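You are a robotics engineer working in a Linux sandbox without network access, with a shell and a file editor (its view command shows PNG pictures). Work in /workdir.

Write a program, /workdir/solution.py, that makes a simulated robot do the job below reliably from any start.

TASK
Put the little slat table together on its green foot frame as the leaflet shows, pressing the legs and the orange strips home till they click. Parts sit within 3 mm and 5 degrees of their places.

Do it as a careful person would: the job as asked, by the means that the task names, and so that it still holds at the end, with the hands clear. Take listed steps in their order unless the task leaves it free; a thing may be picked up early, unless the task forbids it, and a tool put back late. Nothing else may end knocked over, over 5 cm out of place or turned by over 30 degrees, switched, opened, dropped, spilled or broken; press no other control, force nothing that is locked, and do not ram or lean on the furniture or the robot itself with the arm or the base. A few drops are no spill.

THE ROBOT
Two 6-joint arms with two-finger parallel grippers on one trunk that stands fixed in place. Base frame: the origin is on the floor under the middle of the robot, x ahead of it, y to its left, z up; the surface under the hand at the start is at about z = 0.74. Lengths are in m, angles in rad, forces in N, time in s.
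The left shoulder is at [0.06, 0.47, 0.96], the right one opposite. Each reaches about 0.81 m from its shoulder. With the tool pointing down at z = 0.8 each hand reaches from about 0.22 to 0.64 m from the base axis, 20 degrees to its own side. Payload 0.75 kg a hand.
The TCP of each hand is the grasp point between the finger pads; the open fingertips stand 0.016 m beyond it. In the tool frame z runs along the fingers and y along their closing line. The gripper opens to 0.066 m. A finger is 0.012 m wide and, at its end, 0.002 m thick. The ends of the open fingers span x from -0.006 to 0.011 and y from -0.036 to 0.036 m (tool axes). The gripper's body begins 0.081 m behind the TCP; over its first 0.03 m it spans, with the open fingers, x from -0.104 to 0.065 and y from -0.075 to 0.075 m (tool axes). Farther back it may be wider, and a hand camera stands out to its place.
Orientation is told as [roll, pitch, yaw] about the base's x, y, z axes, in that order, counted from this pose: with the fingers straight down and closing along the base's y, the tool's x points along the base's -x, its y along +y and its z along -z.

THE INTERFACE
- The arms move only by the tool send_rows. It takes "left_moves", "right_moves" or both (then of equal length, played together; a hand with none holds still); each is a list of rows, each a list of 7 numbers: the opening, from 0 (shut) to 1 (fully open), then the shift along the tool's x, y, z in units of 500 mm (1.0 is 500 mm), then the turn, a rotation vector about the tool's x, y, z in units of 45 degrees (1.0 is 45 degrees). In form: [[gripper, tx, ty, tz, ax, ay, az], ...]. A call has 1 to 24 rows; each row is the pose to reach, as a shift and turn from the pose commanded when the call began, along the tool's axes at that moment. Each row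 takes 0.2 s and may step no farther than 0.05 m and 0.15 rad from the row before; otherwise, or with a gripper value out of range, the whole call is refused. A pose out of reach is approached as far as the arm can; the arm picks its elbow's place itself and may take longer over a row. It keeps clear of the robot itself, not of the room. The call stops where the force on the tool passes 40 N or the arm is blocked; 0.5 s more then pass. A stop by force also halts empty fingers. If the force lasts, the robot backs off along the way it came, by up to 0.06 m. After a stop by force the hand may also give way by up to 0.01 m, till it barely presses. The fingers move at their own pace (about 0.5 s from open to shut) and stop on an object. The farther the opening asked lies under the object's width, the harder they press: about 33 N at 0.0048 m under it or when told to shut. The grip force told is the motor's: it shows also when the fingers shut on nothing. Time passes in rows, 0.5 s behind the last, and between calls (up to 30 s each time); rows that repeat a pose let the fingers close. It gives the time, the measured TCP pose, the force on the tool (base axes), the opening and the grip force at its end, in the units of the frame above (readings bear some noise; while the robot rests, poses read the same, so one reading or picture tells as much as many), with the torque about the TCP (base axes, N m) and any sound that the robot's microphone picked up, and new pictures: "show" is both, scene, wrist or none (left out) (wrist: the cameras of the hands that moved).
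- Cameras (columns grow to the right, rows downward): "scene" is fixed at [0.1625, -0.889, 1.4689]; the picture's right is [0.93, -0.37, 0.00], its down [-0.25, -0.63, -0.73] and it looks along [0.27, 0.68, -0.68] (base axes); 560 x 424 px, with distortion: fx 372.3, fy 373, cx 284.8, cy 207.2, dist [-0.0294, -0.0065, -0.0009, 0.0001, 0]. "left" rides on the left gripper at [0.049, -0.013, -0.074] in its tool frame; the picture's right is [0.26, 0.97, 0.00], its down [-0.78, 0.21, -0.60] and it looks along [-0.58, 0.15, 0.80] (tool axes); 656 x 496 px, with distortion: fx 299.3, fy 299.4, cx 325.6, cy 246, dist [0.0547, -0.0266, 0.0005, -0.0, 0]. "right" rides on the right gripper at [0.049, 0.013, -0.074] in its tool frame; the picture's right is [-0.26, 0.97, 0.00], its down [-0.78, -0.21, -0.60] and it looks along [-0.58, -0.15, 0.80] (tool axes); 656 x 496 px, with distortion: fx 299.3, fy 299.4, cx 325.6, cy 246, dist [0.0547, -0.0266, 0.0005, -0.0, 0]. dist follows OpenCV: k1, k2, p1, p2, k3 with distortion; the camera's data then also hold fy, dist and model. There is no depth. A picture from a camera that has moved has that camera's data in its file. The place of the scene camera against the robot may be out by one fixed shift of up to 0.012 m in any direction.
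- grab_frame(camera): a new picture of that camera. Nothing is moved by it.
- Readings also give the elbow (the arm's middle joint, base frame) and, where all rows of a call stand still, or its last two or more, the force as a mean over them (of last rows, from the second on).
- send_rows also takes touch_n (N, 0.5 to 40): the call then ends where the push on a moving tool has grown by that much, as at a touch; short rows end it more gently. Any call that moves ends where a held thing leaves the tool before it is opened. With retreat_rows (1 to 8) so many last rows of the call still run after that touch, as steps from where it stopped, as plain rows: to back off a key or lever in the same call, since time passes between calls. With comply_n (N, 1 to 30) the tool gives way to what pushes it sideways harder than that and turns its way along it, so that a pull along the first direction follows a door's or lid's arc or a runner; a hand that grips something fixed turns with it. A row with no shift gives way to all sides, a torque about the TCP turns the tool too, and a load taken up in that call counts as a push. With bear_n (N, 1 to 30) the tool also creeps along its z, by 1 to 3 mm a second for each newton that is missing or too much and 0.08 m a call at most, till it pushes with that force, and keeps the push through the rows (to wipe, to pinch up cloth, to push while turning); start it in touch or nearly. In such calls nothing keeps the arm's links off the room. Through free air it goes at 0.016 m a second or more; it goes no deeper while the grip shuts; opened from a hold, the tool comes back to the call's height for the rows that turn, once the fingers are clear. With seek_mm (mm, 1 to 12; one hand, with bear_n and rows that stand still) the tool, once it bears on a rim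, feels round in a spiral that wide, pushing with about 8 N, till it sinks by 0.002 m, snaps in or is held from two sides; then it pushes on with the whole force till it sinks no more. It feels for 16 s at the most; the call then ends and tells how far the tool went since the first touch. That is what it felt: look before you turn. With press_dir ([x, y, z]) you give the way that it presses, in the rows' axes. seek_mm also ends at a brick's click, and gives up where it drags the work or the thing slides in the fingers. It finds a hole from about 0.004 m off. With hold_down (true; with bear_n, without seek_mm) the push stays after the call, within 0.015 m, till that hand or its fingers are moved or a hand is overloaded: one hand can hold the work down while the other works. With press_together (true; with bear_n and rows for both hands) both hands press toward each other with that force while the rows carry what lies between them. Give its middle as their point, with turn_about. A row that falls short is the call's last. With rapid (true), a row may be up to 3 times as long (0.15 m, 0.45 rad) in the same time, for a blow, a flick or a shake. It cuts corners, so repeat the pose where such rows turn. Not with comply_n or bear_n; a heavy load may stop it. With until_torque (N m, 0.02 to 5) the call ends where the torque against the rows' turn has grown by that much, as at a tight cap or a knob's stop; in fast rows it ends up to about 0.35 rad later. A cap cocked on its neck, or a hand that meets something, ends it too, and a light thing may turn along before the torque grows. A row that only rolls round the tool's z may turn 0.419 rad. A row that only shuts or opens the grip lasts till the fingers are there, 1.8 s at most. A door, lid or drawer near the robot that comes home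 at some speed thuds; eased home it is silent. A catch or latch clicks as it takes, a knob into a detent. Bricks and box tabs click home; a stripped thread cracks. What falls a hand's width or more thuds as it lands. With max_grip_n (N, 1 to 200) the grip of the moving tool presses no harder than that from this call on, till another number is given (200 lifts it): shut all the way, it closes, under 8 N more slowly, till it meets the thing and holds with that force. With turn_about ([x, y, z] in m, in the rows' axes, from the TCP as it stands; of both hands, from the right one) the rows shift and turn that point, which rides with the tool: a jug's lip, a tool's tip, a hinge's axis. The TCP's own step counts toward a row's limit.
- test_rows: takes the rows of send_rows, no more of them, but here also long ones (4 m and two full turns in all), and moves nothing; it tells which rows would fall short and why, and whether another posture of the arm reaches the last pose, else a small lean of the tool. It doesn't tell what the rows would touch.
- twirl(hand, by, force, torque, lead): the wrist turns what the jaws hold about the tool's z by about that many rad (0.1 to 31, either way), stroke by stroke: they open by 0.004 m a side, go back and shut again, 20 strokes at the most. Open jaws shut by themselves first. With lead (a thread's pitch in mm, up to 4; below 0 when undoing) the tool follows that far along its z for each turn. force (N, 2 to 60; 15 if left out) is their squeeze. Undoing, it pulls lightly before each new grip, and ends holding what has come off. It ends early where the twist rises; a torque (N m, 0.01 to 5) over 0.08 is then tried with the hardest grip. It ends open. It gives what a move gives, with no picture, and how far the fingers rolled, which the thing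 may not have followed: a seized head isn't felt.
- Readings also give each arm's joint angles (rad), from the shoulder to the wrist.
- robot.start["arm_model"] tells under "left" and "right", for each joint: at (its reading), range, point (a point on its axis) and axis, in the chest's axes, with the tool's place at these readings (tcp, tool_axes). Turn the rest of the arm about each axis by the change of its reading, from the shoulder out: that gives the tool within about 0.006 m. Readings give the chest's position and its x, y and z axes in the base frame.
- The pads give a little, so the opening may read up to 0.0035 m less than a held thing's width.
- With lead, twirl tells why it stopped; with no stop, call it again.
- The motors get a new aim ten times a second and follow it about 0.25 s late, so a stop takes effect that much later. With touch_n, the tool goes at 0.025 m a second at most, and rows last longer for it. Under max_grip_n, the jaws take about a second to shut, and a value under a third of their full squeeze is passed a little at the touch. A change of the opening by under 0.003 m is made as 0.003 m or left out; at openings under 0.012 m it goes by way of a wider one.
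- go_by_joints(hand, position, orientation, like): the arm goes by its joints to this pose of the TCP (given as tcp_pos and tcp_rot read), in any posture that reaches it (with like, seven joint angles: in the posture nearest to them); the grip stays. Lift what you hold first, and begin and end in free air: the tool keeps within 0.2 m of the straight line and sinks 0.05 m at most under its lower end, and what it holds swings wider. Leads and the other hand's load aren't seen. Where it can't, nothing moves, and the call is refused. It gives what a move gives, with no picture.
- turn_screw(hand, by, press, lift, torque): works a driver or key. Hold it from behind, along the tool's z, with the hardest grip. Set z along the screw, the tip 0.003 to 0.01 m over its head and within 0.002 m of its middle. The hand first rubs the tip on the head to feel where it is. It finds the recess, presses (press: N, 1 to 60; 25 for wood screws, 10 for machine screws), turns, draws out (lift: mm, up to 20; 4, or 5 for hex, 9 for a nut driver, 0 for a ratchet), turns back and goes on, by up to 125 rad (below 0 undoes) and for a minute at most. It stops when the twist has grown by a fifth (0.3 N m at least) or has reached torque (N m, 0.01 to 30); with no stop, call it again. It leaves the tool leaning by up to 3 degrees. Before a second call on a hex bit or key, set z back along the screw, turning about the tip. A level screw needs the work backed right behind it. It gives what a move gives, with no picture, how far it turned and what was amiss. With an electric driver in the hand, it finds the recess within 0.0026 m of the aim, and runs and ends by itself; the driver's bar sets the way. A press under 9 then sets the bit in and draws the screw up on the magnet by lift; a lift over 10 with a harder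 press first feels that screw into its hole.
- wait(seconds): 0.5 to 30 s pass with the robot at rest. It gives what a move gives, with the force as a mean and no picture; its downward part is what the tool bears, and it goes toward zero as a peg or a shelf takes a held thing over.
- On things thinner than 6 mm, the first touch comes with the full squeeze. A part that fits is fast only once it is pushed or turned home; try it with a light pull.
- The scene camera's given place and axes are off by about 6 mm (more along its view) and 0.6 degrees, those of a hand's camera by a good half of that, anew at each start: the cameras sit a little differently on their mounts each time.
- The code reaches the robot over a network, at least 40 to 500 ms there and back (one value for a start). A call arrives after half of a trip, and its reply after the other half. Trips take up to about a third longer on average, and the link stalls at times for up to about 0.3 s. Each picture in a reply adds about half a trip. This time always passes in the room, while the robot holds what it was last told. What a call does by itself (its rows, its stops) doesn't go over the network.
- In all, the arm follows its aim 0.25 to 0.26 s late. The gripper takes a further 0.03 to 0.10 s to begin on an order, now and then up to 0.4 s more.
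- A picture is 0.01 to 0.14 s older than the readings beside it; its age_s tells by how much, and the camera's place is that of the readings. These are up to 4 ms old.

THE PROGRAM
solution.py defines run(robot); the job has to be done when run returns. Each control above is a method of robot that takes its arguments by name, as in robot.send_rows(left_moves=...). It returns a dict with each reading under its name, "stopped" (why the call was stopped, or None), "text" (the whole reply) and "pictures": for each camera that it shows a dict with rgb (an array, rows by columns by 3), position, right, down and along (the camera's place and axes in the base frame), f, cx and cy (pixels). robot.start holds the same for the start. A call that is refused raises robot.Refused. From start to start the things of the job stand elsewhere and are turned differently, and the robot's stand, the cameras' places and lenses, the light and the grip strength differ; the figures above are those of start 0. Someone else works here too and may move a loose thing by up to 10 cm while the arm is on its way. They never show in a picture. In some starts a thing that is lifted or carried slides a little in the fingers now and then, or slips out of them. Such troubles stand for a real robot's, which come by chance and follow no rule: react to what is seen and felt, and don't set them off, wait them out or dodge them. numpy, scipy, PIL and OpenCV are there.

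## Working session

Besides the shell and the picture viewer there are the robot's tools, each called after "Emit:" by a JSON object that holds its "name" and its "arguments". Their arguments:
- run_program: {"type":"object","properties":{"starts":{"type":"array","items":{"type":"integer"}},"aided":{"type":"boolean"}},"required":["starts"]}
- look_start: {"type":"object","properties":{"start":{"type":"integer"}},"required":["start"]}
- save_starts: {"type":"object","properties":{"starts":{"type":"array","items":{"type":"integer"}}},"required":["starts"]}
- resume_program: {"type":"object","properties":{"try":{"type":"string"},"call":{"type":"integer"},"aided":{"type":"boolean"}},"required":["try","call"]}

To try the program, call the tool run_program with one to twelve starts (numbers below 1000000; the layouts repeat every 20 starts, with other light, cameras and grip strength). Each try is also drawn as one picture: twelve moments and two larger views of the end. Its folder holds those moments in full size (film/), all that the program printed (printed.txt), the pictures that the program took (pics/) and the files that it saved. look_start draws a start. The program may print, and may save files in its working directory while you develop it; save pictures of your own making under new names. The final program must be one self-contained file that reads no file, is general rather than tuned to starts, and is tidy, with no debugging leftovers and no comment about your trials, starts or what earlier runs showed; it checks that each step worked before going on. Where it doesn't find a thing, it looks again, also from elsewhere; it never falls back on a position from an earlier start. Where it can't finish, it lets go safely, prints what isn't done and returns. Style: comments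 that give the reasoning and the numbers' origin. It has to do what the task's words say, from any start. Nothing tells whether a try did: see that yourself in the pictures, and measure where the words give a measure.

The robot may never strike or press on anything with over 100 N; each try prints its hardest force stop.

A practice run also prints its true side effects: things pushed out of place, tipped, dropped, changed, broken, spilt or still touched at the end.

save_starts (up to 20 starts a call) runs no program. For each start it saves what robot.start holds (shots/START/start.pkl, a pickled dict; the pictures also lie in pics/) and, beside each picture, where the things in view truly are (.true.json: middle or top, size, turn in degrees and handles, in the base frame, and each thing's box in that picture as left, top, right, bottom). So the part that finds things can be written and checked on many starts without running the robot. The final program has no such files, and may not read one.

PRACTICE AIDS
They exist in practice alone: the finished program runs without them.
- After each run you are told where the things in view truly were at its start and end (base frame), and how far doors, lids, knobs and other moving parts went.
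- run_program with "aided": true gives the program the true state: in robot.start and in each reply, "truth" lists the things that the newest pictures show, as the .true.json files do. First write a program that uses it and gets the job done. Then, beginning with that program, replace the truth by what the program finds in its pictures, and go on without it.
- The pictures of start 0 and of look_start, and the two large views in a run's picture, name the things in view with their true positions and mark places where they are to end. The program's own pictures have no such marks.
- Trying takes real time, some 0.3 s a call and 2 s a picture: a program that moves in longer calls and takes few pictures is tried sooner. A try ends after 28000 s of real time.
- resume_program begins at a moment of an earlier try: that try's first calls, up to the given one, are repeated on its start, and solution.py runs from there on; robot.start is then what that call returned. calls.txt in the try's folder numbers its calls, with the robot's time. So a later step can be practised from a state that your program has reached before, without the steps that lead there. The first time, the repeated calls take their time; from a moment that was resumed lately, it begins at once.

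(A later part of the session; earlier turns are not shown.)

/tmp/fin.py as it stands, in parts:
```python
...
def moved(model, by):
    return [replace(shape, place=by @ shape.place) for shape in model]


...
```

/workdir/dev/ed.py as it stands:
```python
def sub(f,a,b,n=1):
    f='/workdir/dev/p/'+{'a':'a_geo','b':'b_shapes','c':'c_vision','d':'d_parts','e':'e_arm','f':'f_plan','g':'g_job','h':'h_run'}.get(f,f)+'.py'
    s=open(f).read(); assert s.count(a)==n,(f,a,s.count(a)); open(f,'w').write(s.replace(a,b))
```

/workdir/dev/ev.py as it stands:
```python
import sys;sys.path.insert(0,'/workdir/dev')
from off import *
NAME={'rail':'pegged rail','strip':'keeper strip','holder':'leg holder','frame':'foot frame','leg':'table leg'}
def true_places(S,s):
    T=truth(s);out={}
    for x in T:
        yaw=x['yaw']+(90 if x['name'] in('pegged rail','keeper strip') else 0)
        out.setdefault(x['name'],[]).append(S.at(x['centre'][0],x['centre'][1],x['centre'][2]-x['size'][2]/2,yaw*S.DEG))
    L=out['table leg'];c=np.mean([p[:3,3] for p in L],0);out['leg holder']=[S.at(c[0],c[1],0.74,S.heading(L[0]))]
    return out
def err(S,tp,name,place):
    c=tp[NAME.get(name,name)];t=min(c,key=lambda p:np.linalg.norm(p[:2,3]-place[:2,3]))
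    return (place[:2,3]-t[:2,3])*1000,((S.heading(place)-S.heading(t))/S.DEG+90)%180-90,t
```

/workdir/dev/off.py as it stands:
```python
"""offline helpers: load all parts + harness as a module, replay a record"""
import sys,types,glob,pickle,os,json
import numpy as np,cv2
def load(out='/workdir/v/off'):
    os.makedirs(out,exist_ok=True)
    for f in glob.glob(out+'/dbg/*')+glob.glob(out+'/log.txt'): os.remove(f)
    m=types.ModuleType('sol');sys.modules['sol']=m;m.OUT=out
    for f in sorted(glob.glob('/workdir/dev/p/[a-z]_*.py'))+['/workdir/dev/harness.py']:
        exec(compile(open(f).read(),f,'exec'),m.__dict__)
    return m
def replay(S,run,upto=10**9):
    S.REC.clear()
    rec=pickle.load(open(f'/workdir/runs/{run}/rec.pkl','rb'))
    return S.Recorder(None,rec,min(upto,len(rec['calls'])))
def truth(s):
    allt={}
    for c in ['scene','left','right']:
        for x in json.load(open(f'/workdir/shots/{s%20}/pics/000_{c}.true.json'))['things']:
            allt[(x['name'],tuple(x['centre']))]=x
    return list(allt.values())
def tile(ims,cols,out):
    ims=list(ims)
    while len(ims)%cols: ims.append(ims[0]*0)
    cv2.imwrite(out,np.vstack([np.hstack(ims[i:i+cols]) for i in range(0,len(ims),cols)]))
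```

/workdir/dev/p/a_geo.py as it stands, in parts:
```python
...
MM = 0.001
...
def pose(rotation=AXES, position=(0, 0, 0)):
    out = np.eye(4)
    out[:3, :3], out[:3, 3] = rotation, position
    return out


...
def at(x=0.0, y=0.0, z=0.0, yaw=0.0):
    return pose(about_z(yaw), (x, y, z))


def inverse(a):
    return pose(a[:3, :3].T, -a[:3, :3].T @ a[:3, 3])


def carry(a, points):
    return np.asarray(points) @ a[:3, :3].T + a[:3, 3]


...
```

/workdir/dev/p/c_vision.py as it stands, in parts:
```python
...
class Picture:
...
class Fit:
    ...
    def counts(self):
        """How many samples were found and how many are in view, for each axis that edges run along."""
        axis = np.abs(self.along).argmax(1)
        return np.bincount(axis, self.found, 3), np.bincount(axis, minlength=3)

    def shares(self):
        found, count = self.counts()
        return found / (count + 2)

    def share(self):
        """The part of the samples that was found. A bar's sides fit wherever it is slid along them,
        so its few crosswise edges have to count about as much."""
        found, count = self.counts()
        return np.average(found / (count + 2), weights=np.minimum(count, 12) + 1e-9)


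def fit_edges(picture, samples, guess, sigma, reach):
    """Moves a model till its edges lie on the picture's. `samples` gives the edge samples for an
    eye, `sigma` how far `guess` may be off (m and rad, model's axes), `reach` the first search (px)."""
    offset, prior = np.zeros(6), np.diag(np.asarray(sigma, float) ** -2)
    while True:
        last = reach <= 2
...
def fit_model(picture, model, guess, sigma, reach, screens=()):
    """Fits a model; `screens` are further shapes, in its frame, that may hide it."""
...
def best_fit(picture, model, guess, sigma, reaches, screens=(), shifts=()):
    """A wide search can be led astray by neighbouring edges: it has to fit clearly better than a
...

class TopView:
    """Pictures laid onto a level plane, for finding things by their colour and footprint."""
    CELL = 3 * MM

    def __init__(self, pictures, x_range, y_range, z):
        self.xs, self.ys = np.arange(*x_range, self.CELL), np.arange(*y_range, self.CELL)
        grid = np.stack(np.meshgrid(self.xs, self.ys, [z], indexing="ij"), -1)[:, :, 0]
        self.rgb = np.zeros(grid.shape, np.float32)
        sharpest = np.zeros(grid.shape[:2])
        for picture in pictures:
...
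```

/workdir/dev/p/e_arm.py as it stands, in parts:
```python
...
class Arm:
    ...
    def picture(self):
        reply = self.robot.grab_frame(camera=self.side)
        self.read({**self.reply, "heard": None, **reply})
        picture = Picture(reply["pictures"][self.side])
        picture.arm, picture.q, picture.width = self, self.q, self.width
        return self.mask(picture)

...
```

View /workdir/v/m.png

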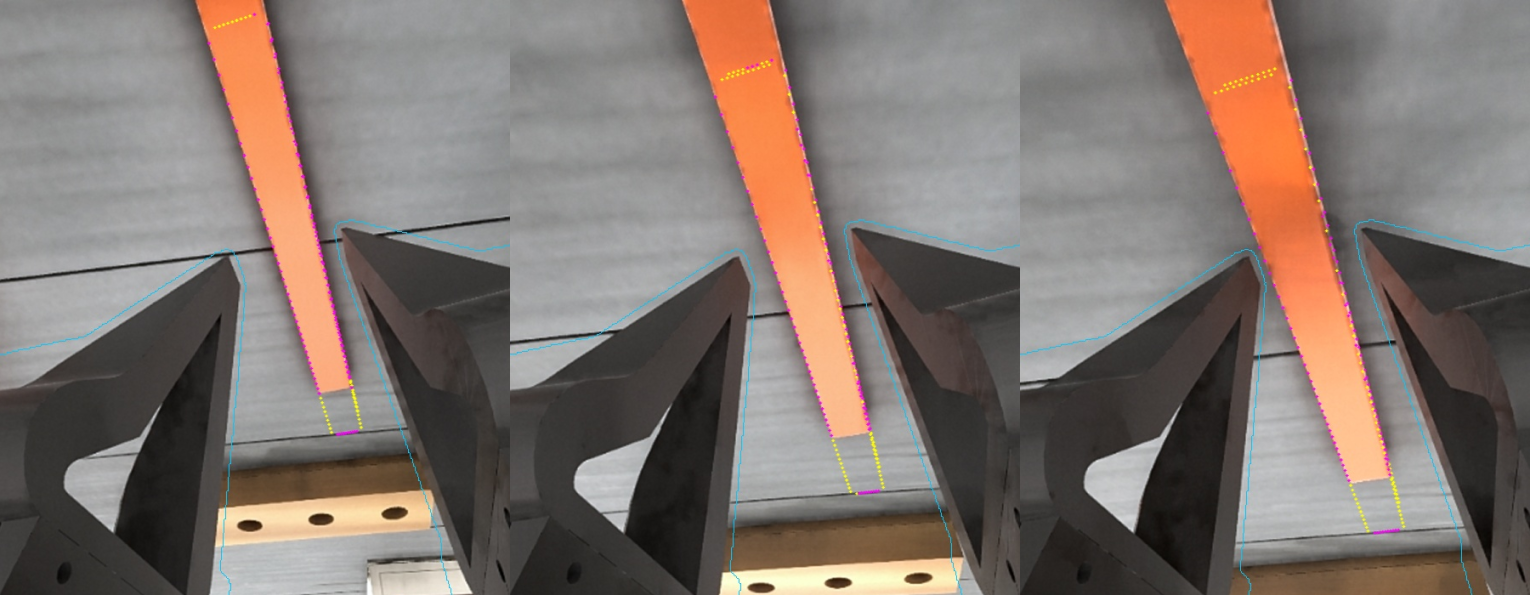

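```bash
cd /workdir/dev; cat > t_ends0.py <<'E'
# refits all recorded bar fits and keeps the samples
import sys,re;sys.path.insert(0,'/workdir/dev')
from ev import *
k=int(sys.argv[1]);S=load(f'/workdir/v/off{k}');out=[]
mk=lambda m:[getattr(S,n)(**k) for n,k in m]
for run in sorted(d for p in ('020_*','022_*','024_*','028_*','029_*') for d in glob.glob('/workdir/runs/'+p))[k::2]:
    try: R=pickle.load(open(run+'/rec.pkl','rb'))['calls']
    except Exception as e: print(run,e);continue
    for f in sorted(glob.glob(run+'/dbg/*.pkl')):
        try: d=pickle.load(open(f,'rb'))
        except Exception as e: continue
        if len(d['what'])>1 and d['what'][1] in('strip','rail','pale slat','dark slat') and d['what'][0] in('look','in hand','sits') and d['args'][0]:
            p=list(R[d['call']][2]['pictures'].values())[0];m,guess,sigma,reach,screens=d['args'][0];m=mk(m)
            for gain in (1,1.4):
                pic=S.Picture({**p,'rgb':np.clip(p['rgb']*float(gain),0,255)});pic.covered=np.unpackbits(d['covered'])[:pic.covered.size].reshape(pic.covered.shape)
                fit=S.fit_model(pic,m,d['poses'][0],sigma,3,S.moved(mk(screens),np.eye(4)));b=S.inverse(m[0].place)
                out.append(dict(run=os.path.basename(run),n=os.path.basename(f)[:-4],what=d['what'],gain=gain,size=m[0].size,points=S.carry(b,fit.points),along=fit.along,found=fit.found,eye=S.inverse(fit.pose@m[0].place)[:3,3],share=fit.share(),shares=fit.shares()))
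pickle.dump(out,open(f'/tmp/ends{k}.pkl','wb'));print(len(out))
E
(python t_ends0.py 0 & python t_ends0.py 1; wait)
cat > t_ends.py <<'E'
import pickle,numpy as np
np.set_printoptions(precision=2,suppress=True)
D=pickle.load(open('/tmp/ends0.pkl','rb'))+pickle.load(open('/tmp/ends1.pkl','rb'))
for gain in (1,1.4):
  for what in sorted({d['what'] for d in D}):
    v=[];low=[]
    for d in D:
        if d['what']!=what or d['gain']!=gain or d['share']<.35 or d['shares'][:2].min()<.15: continue
        x=d['points'][:,0]*np.sign(d['eye'][0]);cross=np.abs(d['along'][:,1])>.99;L=d['size'][0]/2
        g=[cross&(x>L-.001),cross&(x<-L+.001),~cross&(x>L-.025),~cross&(x<-L+.025)]
        v.append([d['found'][m].sum() if m.sum()>=8 else np.nan for m in g])
        if v[-1][0]<6: low.append((d['run'][-3:],d['n'],int(v[-1][0]),int(g[0].sum())))
    v=np.array(v,float)
    print(gain,' '.join(what).ljust(18),len(v),*[f'| {n} {np.isnan(v[:,i]).sum()} {np.nanpercentile(v[:,i],[0,2,10])}' for i,n in enumerate(('near','far','nside','fside'))],low[:6])
E
python t_ends.py
```

```text
1796
1888
1 in hand dark slat  139 | near 99 [1.   1.78 4.9 ] | far 22 [0.  0.  2.6] | nside 0 [ 5.  8. 10.] | fside 8 [6. 6. 8.] [('307', '072', 5, 11), ('307', '074', 5, 11), ('307', '076', 5, 11), ('307', '083', 3, 9), ('307', '085', 5, 9), ('307', '087', 5, 9)]
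1 in hand pale slat  276 | near 206 [0. 4. 6.] | far 51 [0. 6. 8.] | nside 0 [ 6.   8.5 13. ] | fside 7 [ 6.    8.36 12.  ] [('307', '109', 4, 9), ('307', '111', 4, 9), ('307', '118', 5, 9), ('324', '130', 0, 10), ('330', '126', 5, 10)]
1 in hand rail       173 | near 140 [0. 0. 5.] | far 120 [4. 5. 5.] | nside 15 [11. 14. 18.] | fside 0 [ 9.  9. 15.] [('309', '065', 5, 12), ('309', '067', 5, 12), ('309', '069', 5, 12), ('320', '075', 0, 20), ('320', '077', 1, 20), ('320', '079', 0, 20)]
1 in hand strip      178 | near 3 [ 6.    7.48 10.  ] | far 41 [1.   2.72 6.6 ] | nside 1 [12. 12. 12.] | fside 31 [3.   4.92 9.  ] []
1 look dark slat     159 | near 104 [4.   4.08 6.  ] | far 7 [ 7.    7.02 10.  ] | nside 0 [10. 13. 13.] | fside 0 [13. 15. 17.] [('307', '071', 5, 12), ('307', '082', 5, 8), ('311', '073', 4, 10), ('308', '145', 4, 8)]
1 look pale slat     279 | near 172 [6. 8. 8.] | far 16 [ 0. 10. 10.] | nside 0 [ 8. 11. 14.] | fside 0 [11. 13. 18.] []
1 look rail          210 | near 143 [5.   5.32 7.  ] | far 139 [4. 5. 6.] | nside 22 [ 5.    8.48 20.  ] | fside 0 [ 4.  7. 11.] [('305', '043', 5, 10), ('333', '043', 5, 10)]
1 look strip         197 | near 10 [ 3.    6.72 10.  ] | far 4 [ 6.  9. 10.] | nside 3 [ 6.   10.86 12.  ] | fside 0 [ 2.    8.92 12.  ] [('307', '065', 3, 20), ('307', '066', 4, 20), ('307', '067', 3, 20)]
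1 sits dark slat     46 | near 21 [4.   5.92 8.4 ] | far 0 [0. 0. 2.] | nside 0 [ 9.  10.8 13. ] | fside 0 [1.  1.9 6.5] [('330', '074', 4, 9)]
1 sits pale slat     89 | near 41 [8.  8.  8.7] | far 0 [0.   3.76 6.  ] | nside 0 [ 8.   10.76 12.8 ] | fside 0 [ 3.    6.52 11.  ] []
1 sits rail          48 | near 29 [0.   2.16 6.  ] | far 36 [4.  4.  4.2] | nside 0 [19. 19. 21.] | fside 0 [16.   18.82 21.7 ] [('320', '082', 0, 20)]
1 sits strip         43 | near 0 [ 1.    6.88 10.  ] | far 0 [5.   6.68 9.  ] | nside 0 [12. 12. 12.] | fside 0 [ 8.   10.52 12.  ] [('316', '176', 1, 11)]
1.4 in hand dark slat  139 | near 99 [2.  2.  4.9] | far 22 [0. 0. 0.] | nside 0 [ 5.  9. 10.] | fside 8 [6. 6. 7.] [('307', '072', 5, 11), ('307', '074', 5, 11), ('307', '076', 5, 11), ('307', '083', 3, 9), ('307', '085', 5, 9), ('307', '087', 5, 9)]
1.4 in hand pale slat  275 | near 207 [0.  0.  3.7] | far 53 [0. 0. 0.] | nside 0 [ 6.    7.96 11.  ] | fside 7 [0. 0. 2.] [('307', '096', 5, 12), ('307', '098', 5, 12), ('307', '100', 5, 12), ('307', '109', 4, 9), ('307', '111', 4, 9), ('307', '118', 3, 9)]
1.4 in hand rail       168 | near 135 [0. 0. 5.] | far 116 [0. 0. 0.] | nside 11 [ 7.   15.12 18.  ] | fside 0 [0. 0. 2.] [('309', '065', 5, 11), ('309', '067', 5, 11), ('309', '069', 5, 11), ('320', '075', 0, 20), ('320', '077', 0, 20), ('320', '079', 0, 20)]
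1.4 in hand strip      178 | near 3 [3.   7.48 9.  ] | far 41 [0.  0.  0.6] | nside 1 [ 8. 12. 12.] | fside 31 [0.  1.  3.6] [('307', '153', 3, 20), ('307', '064', 4, 9)]
1.4 look dark slat     159 | near 104 [4.   4.08 6.  ] | far 7 [0. 0. 8.] | nside 0 [10. 13. 13.] | fside 0 [ 7. 13. 17.] [('307', '071', 4, 12), ('307', '082', 5, 8), ('311', '073', 5, 10), ('308', '145', 4, 8)]
1.4 look pale slat     279 | near 172 [6. 8. 8.] | far 16 [0. 0. 0.] | nside 0 [ 8.   11.56 14.  ] | fside 0 [0. 0. 5.] []
1.4 look rail          201 | near 134 [5.   5.32 6.6 ] | far 138 [0.   0.96 5.  ] | nside 14 [ 4.  10.6 19. ] | fside 0 [2. 6. 9.] [('303', '043', 5, 10), ('333', '043', 5, 10)]
1.4 look strip         197 | near 10 [ 5.  7. 10.] | far 4 [0. 0. 6.] | nside 3 [ 7.  9. 12.] | fside 0 [ 2.  7. 10.] [('307', '065', 5, 20), ('307', '067', 5, 20)]
1.4 sits dark slat     46 | near 21 [4.   5.92 8.4 ] | far 0 [0. 0. 3.] | nside 0 [ 9.  10.8 13. ] | fside 0 [1.  2.8 7. ] [('330', '074', 4, 9)]
1.4 sits pale slat     89 | near 41 [8. 8. 8.] | far 0 [0. 0. 0.] | nside 0 [ 8.   10.76 13.  ] | fside 0 [0.   1.52 3.  ] []
1.4 sits rail          48 | near 29 [0.   2.16 6.  ] | far 36 [2.  2.  2.2] | nside 0 [17. 17. 20.] | fside 0 [0.   2.82 8.7 ] [('320', '082', 0, 20)]
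1.4 sits strip         43 | near 0 [1.   6.04 8.4 ] | far 0 [0.   0.84 5.2 ] | nside 0 [12. 12. 12.] | fside 0 [6.   6.84 8.  ] [('316', '176', 1, 11)]
```

```bash
cd /workdir/dev; python - <<'E'
from ed import sub
sub('c','''class TopView:
''','''def fit_bar(picture, model, guess, sigma, reaches, screens):
    """A bar's sides fit wherever it is slid along them, its pegs fit one another's places, and a seam
    in the table may pass for its end. So the fit is set against rivals that are slid by up to 11 cm."""
    best = best_fit(picture, model, guess, sigma, reaches, screens)
    starts = [best.pose @ at(x * MM) for x in range(-108, 109, 12) if x]
    rival = max((fit_model(picture, model, start, sigma, 8, moved(screens, inverse(start) @ guess))
                 for start in starts), key=Fit.share)
    return rival if rival.share() > best.share() + 0.05 else best


class TopView:
''')
E
cat > t_bar.py <<'E'
# rivals on the recorded looks: false alarms, and slid guesses
import sys,re,time,random;sys.path.insert(0,'/workdir/dev')
from ev import *
k=int(sys.argv[1]);S=load(f'/workdir/v/off{k}');out=[];random.seed(k);t0=time.time()
mk=lambda m:[getattr(S,n)(**k) for n,k in m]
runs=sorted(d for p in ('020_*','022_*','024_*','028_*','029_*') for d in glob.glob('/workdir/runs/'+p))[k::2]
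for run in runs[::-1]:
    if time.time()-t0>520: break
    try: R=pickle.load(open(run+'/rec.pkl','rb'))['calls']
    except Exception as e: continue
    seen={}
    fs=glob.glob(run+'/dbg/*.pkl');random.shuffle(fs)
    for f in fs:
        try: d=pickle.load(open(f,'rb'))
        except Exception as e: continue
        if len(d['what'])>1 and d['what'][1] in('strip','rail','pale slat','dark slat') and d['what'][0] in('look','sits') and d['args'][0]:
            p=list(R[d['call']][2]['pictures'].values())[0];m,guess,sigma,reach,screens=d['args'][0];m=mk(m);screens=mk(screens)
            key=(*d['what'],round(sigma[0]*1000));seen[key]=seen.get(key,0)+1
            if seen[key]>(1 if '028' not in run and '029' not in run else 4): continue
            gain=random.choice((1,1.4));reaches=(3,8,24) if key[0]=='sits' else (8,24) if key[2]>=4 else (4,12)
            pic=S.Picture({**p,'rgb':np.clip(p['rgb']*float(gain),0,255)});pic.covered=np.unpackbits(d['covered'])[:pic.covered.size].reshape(pic.covered.shape)
            for slide in (0,random.choice((-1,1))*random.uniform(.012,.1)):
                g=guess@S.at(slide);sc=S.moved(screens,S.at(-slide))
                best=S.best_fit(pic,m,g,sigma,reaches,sc)
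                starts=[best.pose@S.at(x*S.MM) for x in range(-108,109,12) if x]
                fits=[best]+[S.fit_model(pic,m,s,sigma,8,S.moved(sc,S.inverse(s)@g)) for s in starts]
                out.append(dict(run=os.path.basename(run),n=os.path.basename(f)[:-4],key=key,gain=gain,slide=slide,fits=[((S.inverse(d['poses'][0])@x.pose)[0,3],x.share(),x.shares(),x.counts()[1]) for x in fits]))
pickle.dump(out,open(f'/tmp/bar{k}.pkl','wb'));print(len(out))
E
export OMP_NUM_THREADS=1 OPENBLAS_NUM_THREADS=1; (python t_bar.py 0 & python t_bar.py 1; wait)
```

```text
294
352
```

```bash
cd /workdir/dev; cat > t_bar2.py <<'E'
import pickle,numpy as np
np.set_printoptions(precision=2,suppress=True)
D=pickle.load(open('/tmp/bar0.pkl','rb'))+pickle.load(open('/tmp/bar1.pkl','rb'))
ok=lambda f:f[1]>=.35 and f[2][:2].min()>=.15
for key in sorted({d['key'] for d in D}):
    E=[d for d in D if d['key']==key and d['slide']==0 and ok(d['fits'][0])];good={(d['run'],d['n']) for d in E}
    if not E: continue
    m=np.array([max(f[1] for f in d['fits'] if abs(f[0])>.006)-d['fits'][0][1] for d in E])
    bad=[(d['run'][-3:],d['n'],d['gain']) for d,x in zip(E,m) if x>0]
    F=[d for d in D if d['key']==key and d['slide'] and (d['run'],d['n']) in good]
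    fooled=[d for d in F if ok(d['fits'][0]) and abs(d['fits'][0][0])>.006]
    m2=np.array([max(f[1] for f in d['fits'][1:])-d['fits'][0][1] for d in fooled])
    right=sum(abs(max(d['fits'],key=lambda f:f[1])[0])<.004 for d in F)
    print(str(key).ljust(28),len(E),'rival-best',np.percentile(m,[50,90,100]),bad,'| slid',len(F),'right',right,'fooled',len(fooled),np.sort(m2)[:4])
E
python t_bar2.py
```

```text
('look', 'dark slat', 2)     27 rival-best [-0.44 -0.25 -0.15] [] | slid 27 right 26 fooled 0 []
('look', 'dark slat', 4)     25 rival-best [-0.48 -0.41 -0.31] [] | slid 25 right 25 fooled 1 [0.36]
('look', 'pale slat', 2)     26 rival-best [-0.42 -0.17 -0.16] [] | slid 26 right 18 fooled 1 [0.34]
('look', 'pale slat', 4)     26 rival-best [-0.4  -0.27 -0.14] [] | slid 26 right 24 fooled 4 [0.23 0.42 0.52 0.6 ]
('look', 'rail', 2)          28 rival-best [-0.23 -0.1  -0.02] [] | slid 28 right 20 fooled 7 [0.08 0.09 0.13 0.16]
('look', 'rail', 4)          27 rival-best [-0.39 -0.19 -0.15] [] | slid 27 right 26 fooled 7 [0.27 0.4  0.42 0.47]
('look', 'rail', 10)         4 rival-best [-0.22 -0.17 -0.16] [] | slid 4 right 3 fooled 0 []
('look', 'strip', 2)         28 rival-best [-0.28 -0.15 -0.  ] [] | slid 28 right 20 fooled 7 [-0.05  0.03  0.09  0.11]
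('look', 'strip', 4)         26 rival-best [-0.35 -0.1   0.05] [('318', '002', 1.4), ('311', '137', 1.4)] | slid 26 right 23 fooled 11 [0.07 0.22 0.23 0.26]
('look', 'strip', 10)        4 rival-best [-0.13 -0.05 -0.04] [] | slid 4 right 1 fooled 1 [0.38]
('sits', 'dark slat', 2)     24 rival-best [-0.29 -0.16 -0.09] [] | slid 24 right 20 fooled 3 [0.17 0.24 0.44]
('sits', 'pale slat', 2)     26 rival-best [-0.27 -0.15 -0.06] [] | slid 26 right 19 fooled 0 []
('sits', 'rail', 2)          25 rival-best [-0.27 -0.13 -0.09] [] | slid 25 right 16 fooled 7 [-0.05  0.09  0.12  0.2 ]
('sits', 'strip', 2)         23 rival-best [-0.3  -0.16  0.04] [('333', '151', 1)] | slid 23 right 10 fooled 9 [-0.27 -0.1   0.04  0.08]
```

```bash
cd /workdir/dev; cat > t_bar3.py <<'E'
import pickle,numpy as np
np.set_printoptions(precision=2,suppress=True)
D=pickle.load(open('/tmp/bar0.pkl','rb'))+pickle.load(open('/tmp/bar1.pkl','rb'))
ok=lambda f:f[1]>=.35 and f[2][:2].min()>=.15
for d in D:
    F=d['fits'];true=max([f for f in F if abs(f[0])<.004],key=lambda f:f[1],default=None);false=max([f for f in F if abs(f[0])>.006],key=lambda f:f[1])
    if true and ok(true) and false[1]>true[1]-.08: print(d['run'][-3:],d['n'],d['key'],d['gain'],round(d['slide']*1000),'true',round(true[1],2),true[2][:2],true[3][:2],'false',round(false[0]*1000),round(false[1],2),false[2][:2],false[3][:2])
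E
python t_bar3.py
```

```text
318 006 ('look', 'rail', 2) 1 0 true 0.67 [0.61 0.75] [137  10] false -52 0.65 [0.71 0.58] [98 10]
318 061 ('sits', 'rail', 2) 1 -74 true 0.46 [0.55 0.37] [214  77] false -38 0.45 [0.6 0.3] [174  58]
318 022 ('look', 'rail', 10) 1 77 true 0.45 [0.54 0.35] [214  75] false 34 0.44 [0.54 0.33] [214  89]
318 138 ('sits', 'pale slat', 2) 1.4 0 true 0.83 [0.9  0.76] [131  23] false -10 0.77 [0.91 0.64] [126  26]
318 138 ('sits', 'pale slat', 2) 1.4 -33 true 0.84 [0.89 0.79] [132  17] false -9 0.78 [0.91 0.64] [126  26]
318 019 ('look', 'rail', 10) 1.4 -27 true 0.8 [0.78 0.83] [87 10] false -7 0.77 [0.72 0.83] [85 10]
318 105 ('sits', 'pale slat', 2) 1 -75 true 0.64 [0.83 0.45] [131  20] false -13 0.57 [0.78 0.36] [128  26]
330 099 ('look', 'pale slat', 2) 1.4 68 true 0.44 [0.69 0.2 ] [135  28] false -29 0.45 [0.77 0.12] [115  22]
330 044 ('look', 'rail', 2) 1 -51 true 0.86 [0.89 0.83] [212  70] false -136 0.79 [0.91 0.67] [72 34]
330 096 ('sits', 'pale slat', 2) 1.4 -45 true 0.53 [0.68 0.38] [136  30] false -33 0.47 [0.79 0.15] [112  18]
330 066 ('look', 'dark slat', 2) 1.4 30 true 0.38 [0.59 0.17] [193  27] false -21 0.36 [0.57 0.14] [180  26]
324 004 ('look', 'rail', 2) 1 0 true 0.81 [0.86 0.77] [211  67] false -34 0.74 [0.83 0.66] [173  57]
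324 004 ('look', 'rail', 2) 1 40 true 0.52 [0.74 0.3 ] [212  72] false -68 0.75 [0.82 0.68] [139  45]
318 002 ('look', 'strip', 4) 1.4 0 true 0.87 [0.97 0.75] [116  10] false -8 0.91 [0.98 0.83] [110  10]
318 002 ('look', 'strip', 4) 1.4 -62 true 0.91 [0.97 0.83] [115  10] false -8 0.91 [0.98 0.83] [110  10]
309 042 ('look', 'rail', 4) 1.4 19 true 0.44 [0.69 0.19] [214  79] false -48 0.41 [0.62 0.21] [168  56]
307 079 ('sits', 'dark slat', 2) 1.4 53 true 0.55 [0.84 0.26] [134  21] false 28 0.49 [0.72 0.26] [136  36]
307 068 ('sits', 'rail', 2) 1 -25 true 0.78 [0.75 0.82] [204  69] false -136 0.71 [0.77 0.64] [51 34]
307 147 ('sits', 'strip', 2) 1 -15 true 0.69 [0.93 0.45] [150  20] false -14 0.79 [0.76 0.83] [145  10]
309 154 ('sits', 'strip', 2) 1.4 -12 true 0.73 [0.92 0.55] [150  20] false -97 0.73 [0.86 0.58] [91 10]
309 144 ('look', 'strip', 4) 1 61 true 0.71 [0.97 0.45] [150  20] false -29 0.69 [0.91 0.42] [139  10]
309 072 ('sits', 'rail', 2) 1.4 18 true 0.37 [0.56 0.19] [210  66] false -38 0.4 [0.59 0.22] [171  57]
305 154 ('look', 'strip', 4) 1.4 -19 true 0.71 [0.8  0.62] [150  30] false -67 0.68 [0.69 0.67] [112  10]
305 145 ('look', 'strip', 2) 1.4 -81 true 0.49 [0.7  0.27] [150  20] false -20 0.67 [0.66 0.67] [144  10]
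307 046 ('look', 'strip', 2) 1 -58 true 0.48 [0.64 0.31] [150  30] false -56 0.48 [0.6  0.33] [117  10]
307 027 ('look', 'strip', 4) 1.4 55 true 0.71 [0.97 0.45] [150  20] false -15 0.71 [0.96 0.42] [145  10]
307 045 ('look', 'strip', 2) 1.4 0 true 0.57 [0.51 0.62] [150  30] false -36 0.56 [0.47 0.67] [131  10]
307 045 ('look', 'strip', 2) 1.4 -27 true 0.46 [0.52 0.41] [150  30] false -27 0.57 [0.49 0.67] [138  10]
307 075 ('look', 'rail', 2) 1 -80 true 0.73 [0.87 0.6 ] [213  73] false -68 0.71 [0.87 0.56] [106  50]
307 044 ('look', 'strip', 10) 1 81 true 0.58 [0.76 0.41] [150  30] false -16 0.77 [0.72 0.83] [148  10]
307 031 ('look', 'strip', 10) 1 0 true 0.87 [0.87 0.88] [150  30] false -48 0.83 [0.83 0.83] [127  10]
307 031 ('look', 'strip', 10) 1 55 true 0.65 [0.84 0.45] [150  20] false -53 0.83 [0.83 0.83] [124  10]
307 076 ('look', 'rail', 2) 1.4 42 true 0.44 [0.72 0.16] [199  59] false 69 0.69 [0.85 0.52] [99 40]
333 055 ('look', 'rail', 2) 1 -27 true 0.58 [0.81 0.34] [164  75] false -136 0.75 [0.92 0.58] [59 34]
333 151 ('sits', 'strip', 2) 1 0 true 0.82 [0.95 0.69] [150  30] false -11 0.85 [0.94 0.75] [146  10]
327 080 ('sits', 'dark slat', 2) 1 55 true 0.43 [0.69 0.16] [183  23] false 29 0.51 [0.74 0.29] [136  36]
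327 058 ('look', 'rail', 2) 1.4 -64 true 0.51 [0.73 0.29] [208  67] false -136 0.71 [0.87 0.56] [69 34]
327 146 ('sits', 'strip', 2) 1 -59 true 0.95 [0.99 0.91] [150  30] false -10 0.87 [0.96 0.77] [148  11]
327 136 ('look', 'strip', 4) 1.4 -33 true 0.79 [0.98 0.59] [150  30] false -58 0.86 [0.95 0.75] [112  10]
327 057 ('look', 'rail', 4) 1.4 -16 true 0.56 [0.8  0.32] [207  69] false -102 0.71 [0.87 0.55] [101  42]
321 059 ('look', 'rail', 2) 1 -43 true 0.59 [0.67 0.52] [213  79] false -68 0.7 [0.7 0.7] [139  44]
321 073 ('sits', 'rail', 2) 1.4 -53 true 0.35 [0.54 0.17] [210  70] false -136 0.62 [0.57 0.67] [72 34]
319 057 ('look', 'rail', 2) 1.4 68 true 0.52 [0.63 0.4 ] [213  81] false 33 0.58 [0.66 0.5 ] [213  76]
317 044 ('look', 'rail', 2) 1 -57 true 0.7 [0.76 0.63] [213  74] false -68 0.67 [0.76 0.57] [140  45]
308 120 ('sits', 'rail', 2) 1.4 41 true 0.58 [0.73 0.42] [160  69] false -68 0.6 [0.76 0.44] [101  50]
316 009 ('look', 'rail', 2) 1.4 79 true 0.44 [0.68 0.2 ] [213  77] false 68 0.5 [0.58 0.41] [203  59]
316 165 ('sits', 'strip', 2) 1 -54 true 0.83 [0.94 0.73] [150  20] false -67 0.77 [0.85 0.67] [116  10]
316 168 ('look', 'strip', 2) 1 51 true 0.55 [0.8  0.31] [150  30] false -45 0.52 [0.67 0.33] [129  10]
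314 003 ('look', 'strip', 2) 1.4 -17 true 0.64 [0.97 0.31] [150  30] false -64 0.61 [0.91 0.25] [109  10]
311 137 ('look', 'strip', 4) 1.4 0 true 0.86 [0.89 0.83] [147  10] false -8 0.86 [0.89 0.83] [141  10]
311 137 ('look', 'strip', 4) 1.4 -84 true 0.87 [0.9  0.83] [147  10] false -8 0.86 [0.89 0.83] [141  10]
311 114 ('sits', 'pale slat', 2) 1 -75 true 0.67 [0.93 0.41] [136  35] false 6 0.61 [0.91 0.31] [136  43]
303 044 ('look', 'rail', 2) 1 -51 true 0.67 [0.82 0.52] [161  67] false -136 0.66 [0.76 0.56] [72 34]
```

```bash
cd /workdir/dev; cat > t_bar4.py <<'E'
import pickle,numpy as np
np.set_printoptions(precision=0,suppress=True)
D=pickle.load(open('/tmp/bar0.pkl','rb'))+pickle.load(open('/tmp/bar1.pkl','rb'))
ok=lambda f:f[1]>=.35 and f[2][:2].min()>=.15
good={(d['run'],d['n']) for d in D if d['slide']==0 and ok(d['fits'][0])}
for w,c in ((1,.5),(1,.3),(3,.5),(3,.3),(6,.3)):
    ev=lambda f:((f[2]*(f[3]+2)-c*f[3])*[1,w,w]).sum()
    print('w',w,'c',c)
    for name,sel in (('look1',lambda k:k[0]=='look' and k[2]==4),('look2',lambda k:k[0]=='look' and k[2]==2),('hand',lambda k:k[2]==10),('sits',lambda k:k[0]=='sits')):
        E=[d for d in D if sel(d['key']) and (d['run'],d['n']) in good]
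        fa=[max(ev(f) for f in d['fits'] if abs(f[0])>.006)-ev(d['fits'][0]) for d in E if not d['slide']]
        fooled=[d for d in E if d['slide'] and ok(d['fits'][0]) and abs(d['fits'][0][0])>.006]
        m=[max(ev(f) for f in d['fits'][1:])-ev(d['fits'][0]) for d in fooled]
        right=np.mean([abs(max(d['fits'],key=ev)[0])<.005 for d in E if d['slide']])
        print('  ',name,'false alarm margins',np.sort(fa)[-3:],'detect margins',np.sort(m)[:5],len(m),'right %.2f'%right)
E
python t_bar4.py
```

```text
w 1 c 0.5
   look1 false alarm margins [-2. -2.  0.] detect margins [15. 20. 23. 31. 34.] 23 right 0.99
   look2 false alarm margins [0. 4. 5.] detect margins [ 3.  4. 10. 10. 10.] 15 right 0.84
   hand false alarm margins [-6.  5. 12.] detect margins [30.] 1 right 0.50
   sits false alarm margins [0. 2. 8.] detect margins [-10.  -8.   7.  16.  16.] 19 right 0.74
w 1 c 0.3
   look1 false alarm margins [-3. -3. -1.] detect margins [18. 23. 27. 31. 34.] 23 right 1.00
   look2 false alarm margins [-7. -3.  7.] detect margins [ 8.  9. 18. 19. 22.] 15 right 0.87
   hand false alarm margins [-7. -0. 12.] detect margins [30.] 1 right 0.75
   sits false alarm margins [ 6. 10. 17.] detect margins [-18.  -8.   7.  24.  27.] 19 right 0.81
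w 3 c 0.5
   look1 false alarm margins [-14.  -2.   2.] detect margins [19. 37. 44. 51. 68.] 23 right 0.97
   look2 false alarm margins [-16. -10.  -0.] detect margins [-1.  6. 14. 16. 16.] 15 right 0.82
   hand false alarm margins [-26.  -9.  -8.] detect margins [53.] 1 right 0.50
   sits false alarm margins [-12. -10.  -9.] detect margins [-33. -17.   9.  14.  22.] 19 right 0.76
w 3 c 0.3
   look1 false alarm margins [-24.  -3.   1.] detect margins [35. 38. 49. 51. 68.] 23 right 1.00
   look2 false alarm margins [-26. -23.  -8.] detect margins [12. 13. 24. 25. 27.] 15 right 0.84
   hand false alarm margins [-27. -14.  -8.] detect margins [44.] 1 right 0.62
   sits false alarm margins [-19.  -8.  -3.] detect margins [-38. -22.   9.  21.  34.] 19 right 0.78
w 6 c 0.3
   look1 false alarm margins [-48.  -3.   4.] detect margins [53. 68. 81. 82. 92.] 23 right 0.99
   look2 false alarm margins [-41. -38. -14.] detect margins [16. 19. 19. 33. 34.] 15 right 0.83
   hand false alarm margins [-52. -38. -35.] detect margins [67.] 1 right 0.50
   sits false alarm margins [-33. -27. -14.] detect margins [-68. -34.  12.  12.  49.] 19 right 0.78
```

```bash
cd /workdir/dev; python - <<'E'
from ed import sub
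sub('c','''                 for start in starts), key=Fit.share)
    return rival if rival.share() > best.share() + 0.05 else best
''','''                 for start in starts), key=Fit.evidence)
    return rival if rival.evidence() > best.evidence() + 10 else best  # a wrong fit loses by 30 or more
''')
sub('c','''        return np.average(found / (count + 2), weights=np.minimum(count, 12) + 1e-9)
''','''        return np.average(found / (count + 2), weights=np.minimum(count, 12) + 1e-9)

    def evidence(self):
        """Samples found, less what chance would find; crosswise ones count threefold. Unlike the
        share, this does not gain when a part of the model leaves the picture."""
        found, count = self.counts()
        return (found - 0.3 * count) @ [1, 3, 3]
''')
E
cat > t_frame.py <<'E'
# would a moved frame fool the first look?
import sys,re,time,random;sys.path.insert(0,'/workdir/dev')
from ev import *
k=int(sys.argv[1]);S=load(f'/workdir/v/off{k}');out=[];random.seed(k);t0=time.time()
mk=lambda m:[getattr(S,n)(**k) for n,k in m]
runs=sorted(d for p in ('020_*','022_*') for d in glob.glob('/workdir/runs/'+p))[k::2]
for run in runs[::-1]:
    if time.time()-t0>450: break
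    R=pickle.load(open(run+'/rec.pkl','rb'))['calls'];seen=set();last=None
    for f in sorted(glob.glob(run+'/dbg/*.pkl')):
        try: d=pickle.load(open(f,'rb'))
        except Exception as e: continue
        key=('table',last) if d['what'][0]=='table' else d['what'];last=d['what'][1] if d['what'][0]!='table' else last
        if key in (('look','foot frame'),('table','leg')) and key not in seen:
            seen.add(key)
            p=list(R[d['call']][2]['pictures'].values())[0];m,guess,sigma,reach,screens=d['args'][0];m=mk(m);screens=mk(screens)
            pic=S.Picture(p);pic.covered=np.unpackbits(d['covered'])[:pic.covered.size].reshape(pic.covered.shape)
            for i in range(11):
                r=random.uniform(.012,.1) if i else 0;a=random.uniform(0,6.3) if i>6 else random.randrange(4)*np.pi/2+random.uniform(-.005,.005)/max(r,.01)
                sh=S.at(r*np.cos(a),r*np.sin(a));g=guess@sh;sc=S.moved(screens,S.inverse(sh))
                x=S.best_fit(pic,m,g,sigma,(8,24),sc,S.ROUND_ABOUT if key[0]=='table' else ())
                out.append((key,os.path.basename(run),i,sh[:2,3],(S.inverse(d['poses'][0])@x.pose)[:2,3],x.share(),x.shares(),x.found.mean(),x.found.sum()))
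pickle.dump(out,open(f'/tmp/fr{k}.pkl','wb'));print(len(out))
E
export OMP_NUM_THREADS=1 OPENBLAS_NUM_THREADS=1; (python t_frame.py 0 & python t_frame.py 1; wait)
python - <<'E'
import pickle,numpy as np
np.set_printoptions(precision=2,suppress=True)
D=pickle.load(open('/tmp/fr0.pkl','rb'))+pickle.load(open('/tmp/fr1.pkl','rb'))
for key in (('look','foot frame'),('table','leg')):
    for name,sel in (('true',lambda d:d[2]==0),('wrong axis',lambda d:0<d[2]<=6 and np.linalg.norm(d[4])>.003),('wrong any',lambda d:d[2]>6 and np.linalg.norm(d[4])>.003)):
        E=[d for d in D if d[0]==key and sel(d)]
        q=[0,5,50] if name=='true' else [50,80,90,97,100]
        print(key,name,len(E),'share',np.percentile([d[5] for d in E],q),'min2',np.percentile([d[6][:2].min() for d in E],q),'mean',np.percentile([d[7] for d in E],q))
E
```

```text
242
253
('look', 'foot frame') true 23 share [0.09 0.56 0.65] min2 [0.04 0.42 0.54] mean [0.08 0.6  0.67]
('look', 'foot frame') wrong axis 132 share [0.16 0.24 0.35 0.43 0.57] min2 [0.02 0.06 0.1  0.24 0.43] mean [0.2  0.29 0.41 0.54 0.61]
('look', 'foot frame') wrong any 82 share [0.1  0.26 0.34 0.5  0.63] min2 [0.01 0.06 0.13 0.53 0.62] mean [0.09 0.31 0.41 0.62 0.66]
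('table', 'leg') true 22 share [0.4  0.5  0.65] min2 [0.32 0.35 0.58] mean [0.46 0.53 0.71]
('table', 'leg') wrong axis 131 share [0.07 0.22 0.34 0.46 0.59] min2 [0.   0.09 0.13 0.24 0.4 ] mean [nan nan nan nan nan]
('table', 'leg') wrong any 86 share [0.04 0.15 0.24 0.3  0.36] min2 [0.   0.03 0.06 0.12 0.19] mean [nan nan nan nan nan]/workdir/dev/t_frame.py:22: RuntimeWarning: Mean of empty slice.
  out.append((key,os.path.basename(run),i,sh[:2,3],(S.inverse(d['poses'][0])@x.pose)[:2,3],x.share(),x.shares(),x.found.mean(),x.found.sum()))
numpy/_core/_methods.py:144: RuntimeWarning: invalid value encountered in scalar divide
  ret = ret.dtype.type(ret / rcount)
/workdir/dev/t_frame.py:22: RuntimeWarning: Mean of empty slice.
  out.append((key,os.path.basename(run),i,sh[:2,3],(S.inverse(d['poses'][0])@x.pose)[:2,3],x.share(),x.shares(),x.found.mean(),x.found.sum()))
numpy/_core/_methods.py:144: RuntimeWarning: invalid value encountered in scalar divide
  ret = ret.dtype.type(ret / rcount)
```

```bash
cd /workdir/dev; python - <<'E'
import pickle,numpy as np,glob,re,collections
np.set_printoptions(precision=2,suppress=True)
D=pickle.load(open('/tmp/fr0.pkl','rb'))+pickle.load(open('/tmp/fr1.pkl','rb'))
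for d in D:
    if d[2] and np.linalg.norm(d[4])>.003 and d[6][:2].min()>.15 and (d[5]>.35 or d[0][0]=='table' and d[7]>.25): print(d[0],d[1][-3:],(d[3]*1000).round(),(d[4]*1000).round(),round(d[5],2),d[6],round(d[7],2),d[8])
st=collections.defaultdict(list)
for f in glob.glob('/workdir/runs/02[0-9]_*/log.txt'):
    last=None;k=0
    for l in open(f):
        m=re.match(r'#\d+ (look|in hand|sits) ([a-z ]+) \d+ \[([^\]]*)\]',l)
        if m:
            last=m[2]
            if m[1]=='look': k=0;st[('look',last)].append([float(x) for x in m[3].split()]+[0])
        m=re.match(r'#\d+ table (\d+) \[([^\]]*)\]',l)
        if m: st[('table',last,min(k,1))].append([float(x) for x in m[2].split()]+[int(m[1])]);k+=1
for k,v in sorted(st.items()):
    v=np.array(v);print(k,len(v),'share',np.sort(v[:,0])[:5],'min2',np.sort(v[:,1:3].min(1))[:8])
E
```

```text
('look', 'foot frame') 330 [-19.   8.] [-4. -0.] 0.63 [0.66 0.6  0.  ] 0.66 92
('table', 'leg') 324 [ 2. 45.] [ 1. 44.] 0.46 [0.24 0.8  0.  ] 0.52 12
('look', 'foot frame') 320 [-28.  -1.] [-4.  0.] 0.52 [0.71 0.5  0.  ] 0.62 70
('table', 'leg') 320 [ 2. 26.] [ 0. 24.] 0.34 [0.23 0.55 0.25] 0.43 36
('table', 'leg') 307 [ 4. 52.] [ 1. 45.] 0.46 [0.22 0.71 0.  ] 0.52 16
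('table', 'leg') 307 [-1. 47.] [ 1. 45.] 0.43 [0.22 0.65 0.  ] 0.48 15
('look', 'foot frame') 312 [-13.   7.] [-4. -0.] 0.46 [0.52 0.4  0.  ] 0.49 70
('look', 'foot frame') 312 [25. -2.] [5. 0.] 0.48 [0.69 0.56 0.  ] 0.63 98
('table', 'leg') 312 [  1. -17.] [  0. -22.] 0.31 [0.29 0.33 0.  ] 0.34 10
('table', 'leg') 309 [ -1. -15.] [ -0. -15.] 0.28 [0.15 0.32 0.38] 0.3 18
('table', 'leg') 309 [  4. -49.] [  3. -46.] 0.32 [0.2  0.67 0.  ] 0.41 7
('table', 'leg') 305 [-1. 16.] [-0.  5.] 0.47 [0.22 0.58 0.64] 0.55 42
('table', 'leg') 305 [  2. -38.] [  0. -44.] 0.29 [0.24 0.5  0.  ] 0.36 18
('table', 'leg') 305 [ -2. -24.] [ -0. -20.] 0.28 [0.16 0.56 0.12] 0.39 31
('table', 'leg') 305 [ -6. -48.] [  1. -45.] 0.28 [0.19 0.54 0.  ] 0.36 18
('table', 'leg') 333 [-3. 42.] [ 0. 44.] 0.36 [0.26 0.59 0.  ] 0.42 15
('look', 'foot frame') 321 [13.  3.] [3. 0.] 0.57 [0.74 0.27 0.78] 0.61 99
('look', 'foot frame') 321 [-4. 27.] [-1. 26.] 0.4 [0.21 0.59 0.  ] 0.4 47
('look', 'foot frame') 317 [ 18. -13.] [ 3. -0.] 0.57 [0.65 0.62 0.33] 0.64 105
('table', 'leg') 317 [ -4. -13.] [ 0. -8.] 0.41 [0.4  0.7  0.12] 0.57 43
('table', 'leg') 317 [-12. -17.] [ -0. -19.] 0.32 [0.16 0.62 0.19] 0.44 35
('look', 'foot frame') 308 [-17.  -5.] [-3.  0.] 0.56 [0.57 0.43 0.78] 0.55 69
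('look', 'foot frame') 308 [-5. 75.] [-5. 83.] 0.49 [0.23 0.37 0.88] 0.39 41
('look', 'foot frame') 303 [-4. 28.] [-1. 26.] 0.42 [0.17 0.67 0.  ] 0.41 47Traceback (most recent call last):
  File "<stdin>", line 17, in <module>
ValueError: setting an array element with a sequence. The requested array has an inhomogeneous shape after 1 dimensions. The detected shape was (165,) + inhomogeneous part.
```

```bash
cd /workdir; grep -H "not where it was" runs/*/printed.txt | cut -c6-140; grep -H "TROUBLE.*not where" runs/*/log.txt | cut -c6-120; grep -h SITE runs/02[0-2]*/log.txt | cut -c1-120 | head -30
```

```text
020_start308/printed.txt:GAVE UP the foot frame is not where it was 4 x leg, 2 x rail, 2 x dark slat, 4 x pale slat, 2 x strip
023_start403/printed.txt:Moving the foot frame: the foot frame is not where it was.
023_start409/printed.txt:Fitting a rail: the rail is not where it was.
023_start412/printed.txt:Fitting a strip: the strip is not where it was.
023_start412/printed.txt:Fitting a strip: the strip is not where it was.
023_start412/printed.txt:Fitting a strip: the strip is not where it was.
023_start418/printed.txt:Fitting a leg: the leg is not where it was.
027_start307/printed.txt:Setting a strip right: the strip is not where it was.
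028_start307/printed.txt:Setting a strip right: the strip is not where it was.
030_start515/printed.txt:Fitting a strip: the strip is not where it was.
033_start608/printed.txt:Fitting a rail: the rail is not where it was.
033_start611/printed.txt:Moving the foot frame: the foot frame is not where it was.
033_start614/printed.txt:Fitting a rail: the rail is not where it was.
033_start615/printed.txt:Fitting a strip: the strip is not where it was.
019_start200/log.txt:#428 TROUBLE the pale slat is not where it was 
019_start213/log.txt:#67 TROUBLE the leg is not where it was 
020_start303/log.txt:#549 TROUBLE the strip is not where it was 
020_start308/log.txt:#39 TROUBLE the foot frame is not where it was 
020_start308/log.txt:#51 TROUBLE the foot frame is not where it was 
020_start308/log.txt:#61 TROUBLE the foot frame is not where it was 
020_start308/log.txt:#71 TROUBLE the foot frame is not where it was 
020_start309/log.txt:#195 TROUBLE the leg is not where it was 
020_start309/log.txt:#530 TROUBLE the strip is not where it was 
020_start311/log.txt:#236 TROUBLE the rail is not where it was 
020_start312/log.txt:#91 TROUBLE the leg is not where it was 
020_start315/log.txt:#78 TROUBLE the table is not where it was 
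020_start315/log.txt:#89 TROUBLE the leg is not where it was 
020_start315/log.txt:#97 TROUBLE the leg is not where it was 
021_start315/log.txt:#546 TROUBLE the strip is not where it was 
022_start308/log.txt:#271 TROUBLE the foot frame is not where it was 
022_start320/log.txt:#59 TROUBLE the foot frame is not where it was 
027_start307/log.txt:#157 TROUBLE the strip is not where it was 
028_start307/log.txt:#144 TROUBLE the strip is not where it was 
#35 SITE [474.8 -12.7] 93.73005056667965 [452.0 -14.0] 130.0 [] 
#35 SITE [456.8 27.3] 173.6475209018383 [368.0 -2.0] 150.0 [] 
#35 SITE [326.6 -42.7] 0.7288276851083615 [344.0 -2.0] 150.0 [] 
#35 SITE [416.7 -81.0] 179.25079103086628 [344.0 -74.0] 110.0 [] 
#35 SITE [525.1 14.1] 74.11999245234176 [368.0 10.0] 160.0 [] 
#37 SITE [376.4 26.2] 65.64732834991817 [380.0 10.0] 150.0 [] 
#37 SITE [502.4 25.6] 97.08089533953418 [476.0 -2.0] 150.0 ['strip'] 
#35 SITE [490.8 36.6] 117.48362698409098 [404.0 22.0] 150.0 [] 
#37 SITE [470.9 83.3] 168.91559809488336 [332.0 46.0] 170.0 ['strip'] 
#35 SITE [464.3 -11.2] 3.2446386934998954 [440.0 -2.0] 130.0 [] 
#35 SITE [300.6 -64.3] -0.11317684022131268 [332.0 -62.0] 110.0 ['rail'] 
#52 SITE [435.7 -74.5] 89.64568926083649 [380.0 -110.0] 119.99999999999999 ['strip'] 
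#35 SITE [525.2 14.6] 74.14054598766896 [368.0 10.0] 160.0 [] 
#37 SITE [376.5 26.0] 65.67100326056273 [380.0 10.0] 150.0 [] 
#35 SITE [410.0 -15.5] 20.51073999839817 [356.0 -14.0] 150.0 [] 
#35 SITE [387.4 -119.9] 81.27213643900048 [344.0 -98.0] 110.0 ['strip'] 
#37 SITE [413.2 75.2] 100.56659210584934 [344.0 70.0] 160.0 [] 
#35 SITE [504.7 -72.6] 13.037440278046097 [368.0 -74.0] 119.99999999999999 ['strip'] 
#37 SITE [398.3 107.7] 108.66148589805017 [392.0 22.0] 150.0 ['rail'] 
#35 SITE [469.8 -87.2] 88.76579462718622 [440.0 -122.0] 119.99999999999999 ['rail'] 
#35 SITE [436.6 -75.0] 89.59970125979382 [380.0 -110.0] 119.99999999999999 ['strip'] 
#37 SITE [481.2 17.1] 79.99175102042759 [452.0 10.0] 150.0 [] 
#35 SITE [346.1 -70.3] 166.87932962124532 [332.0 -50.0] 110.0 [] 
```

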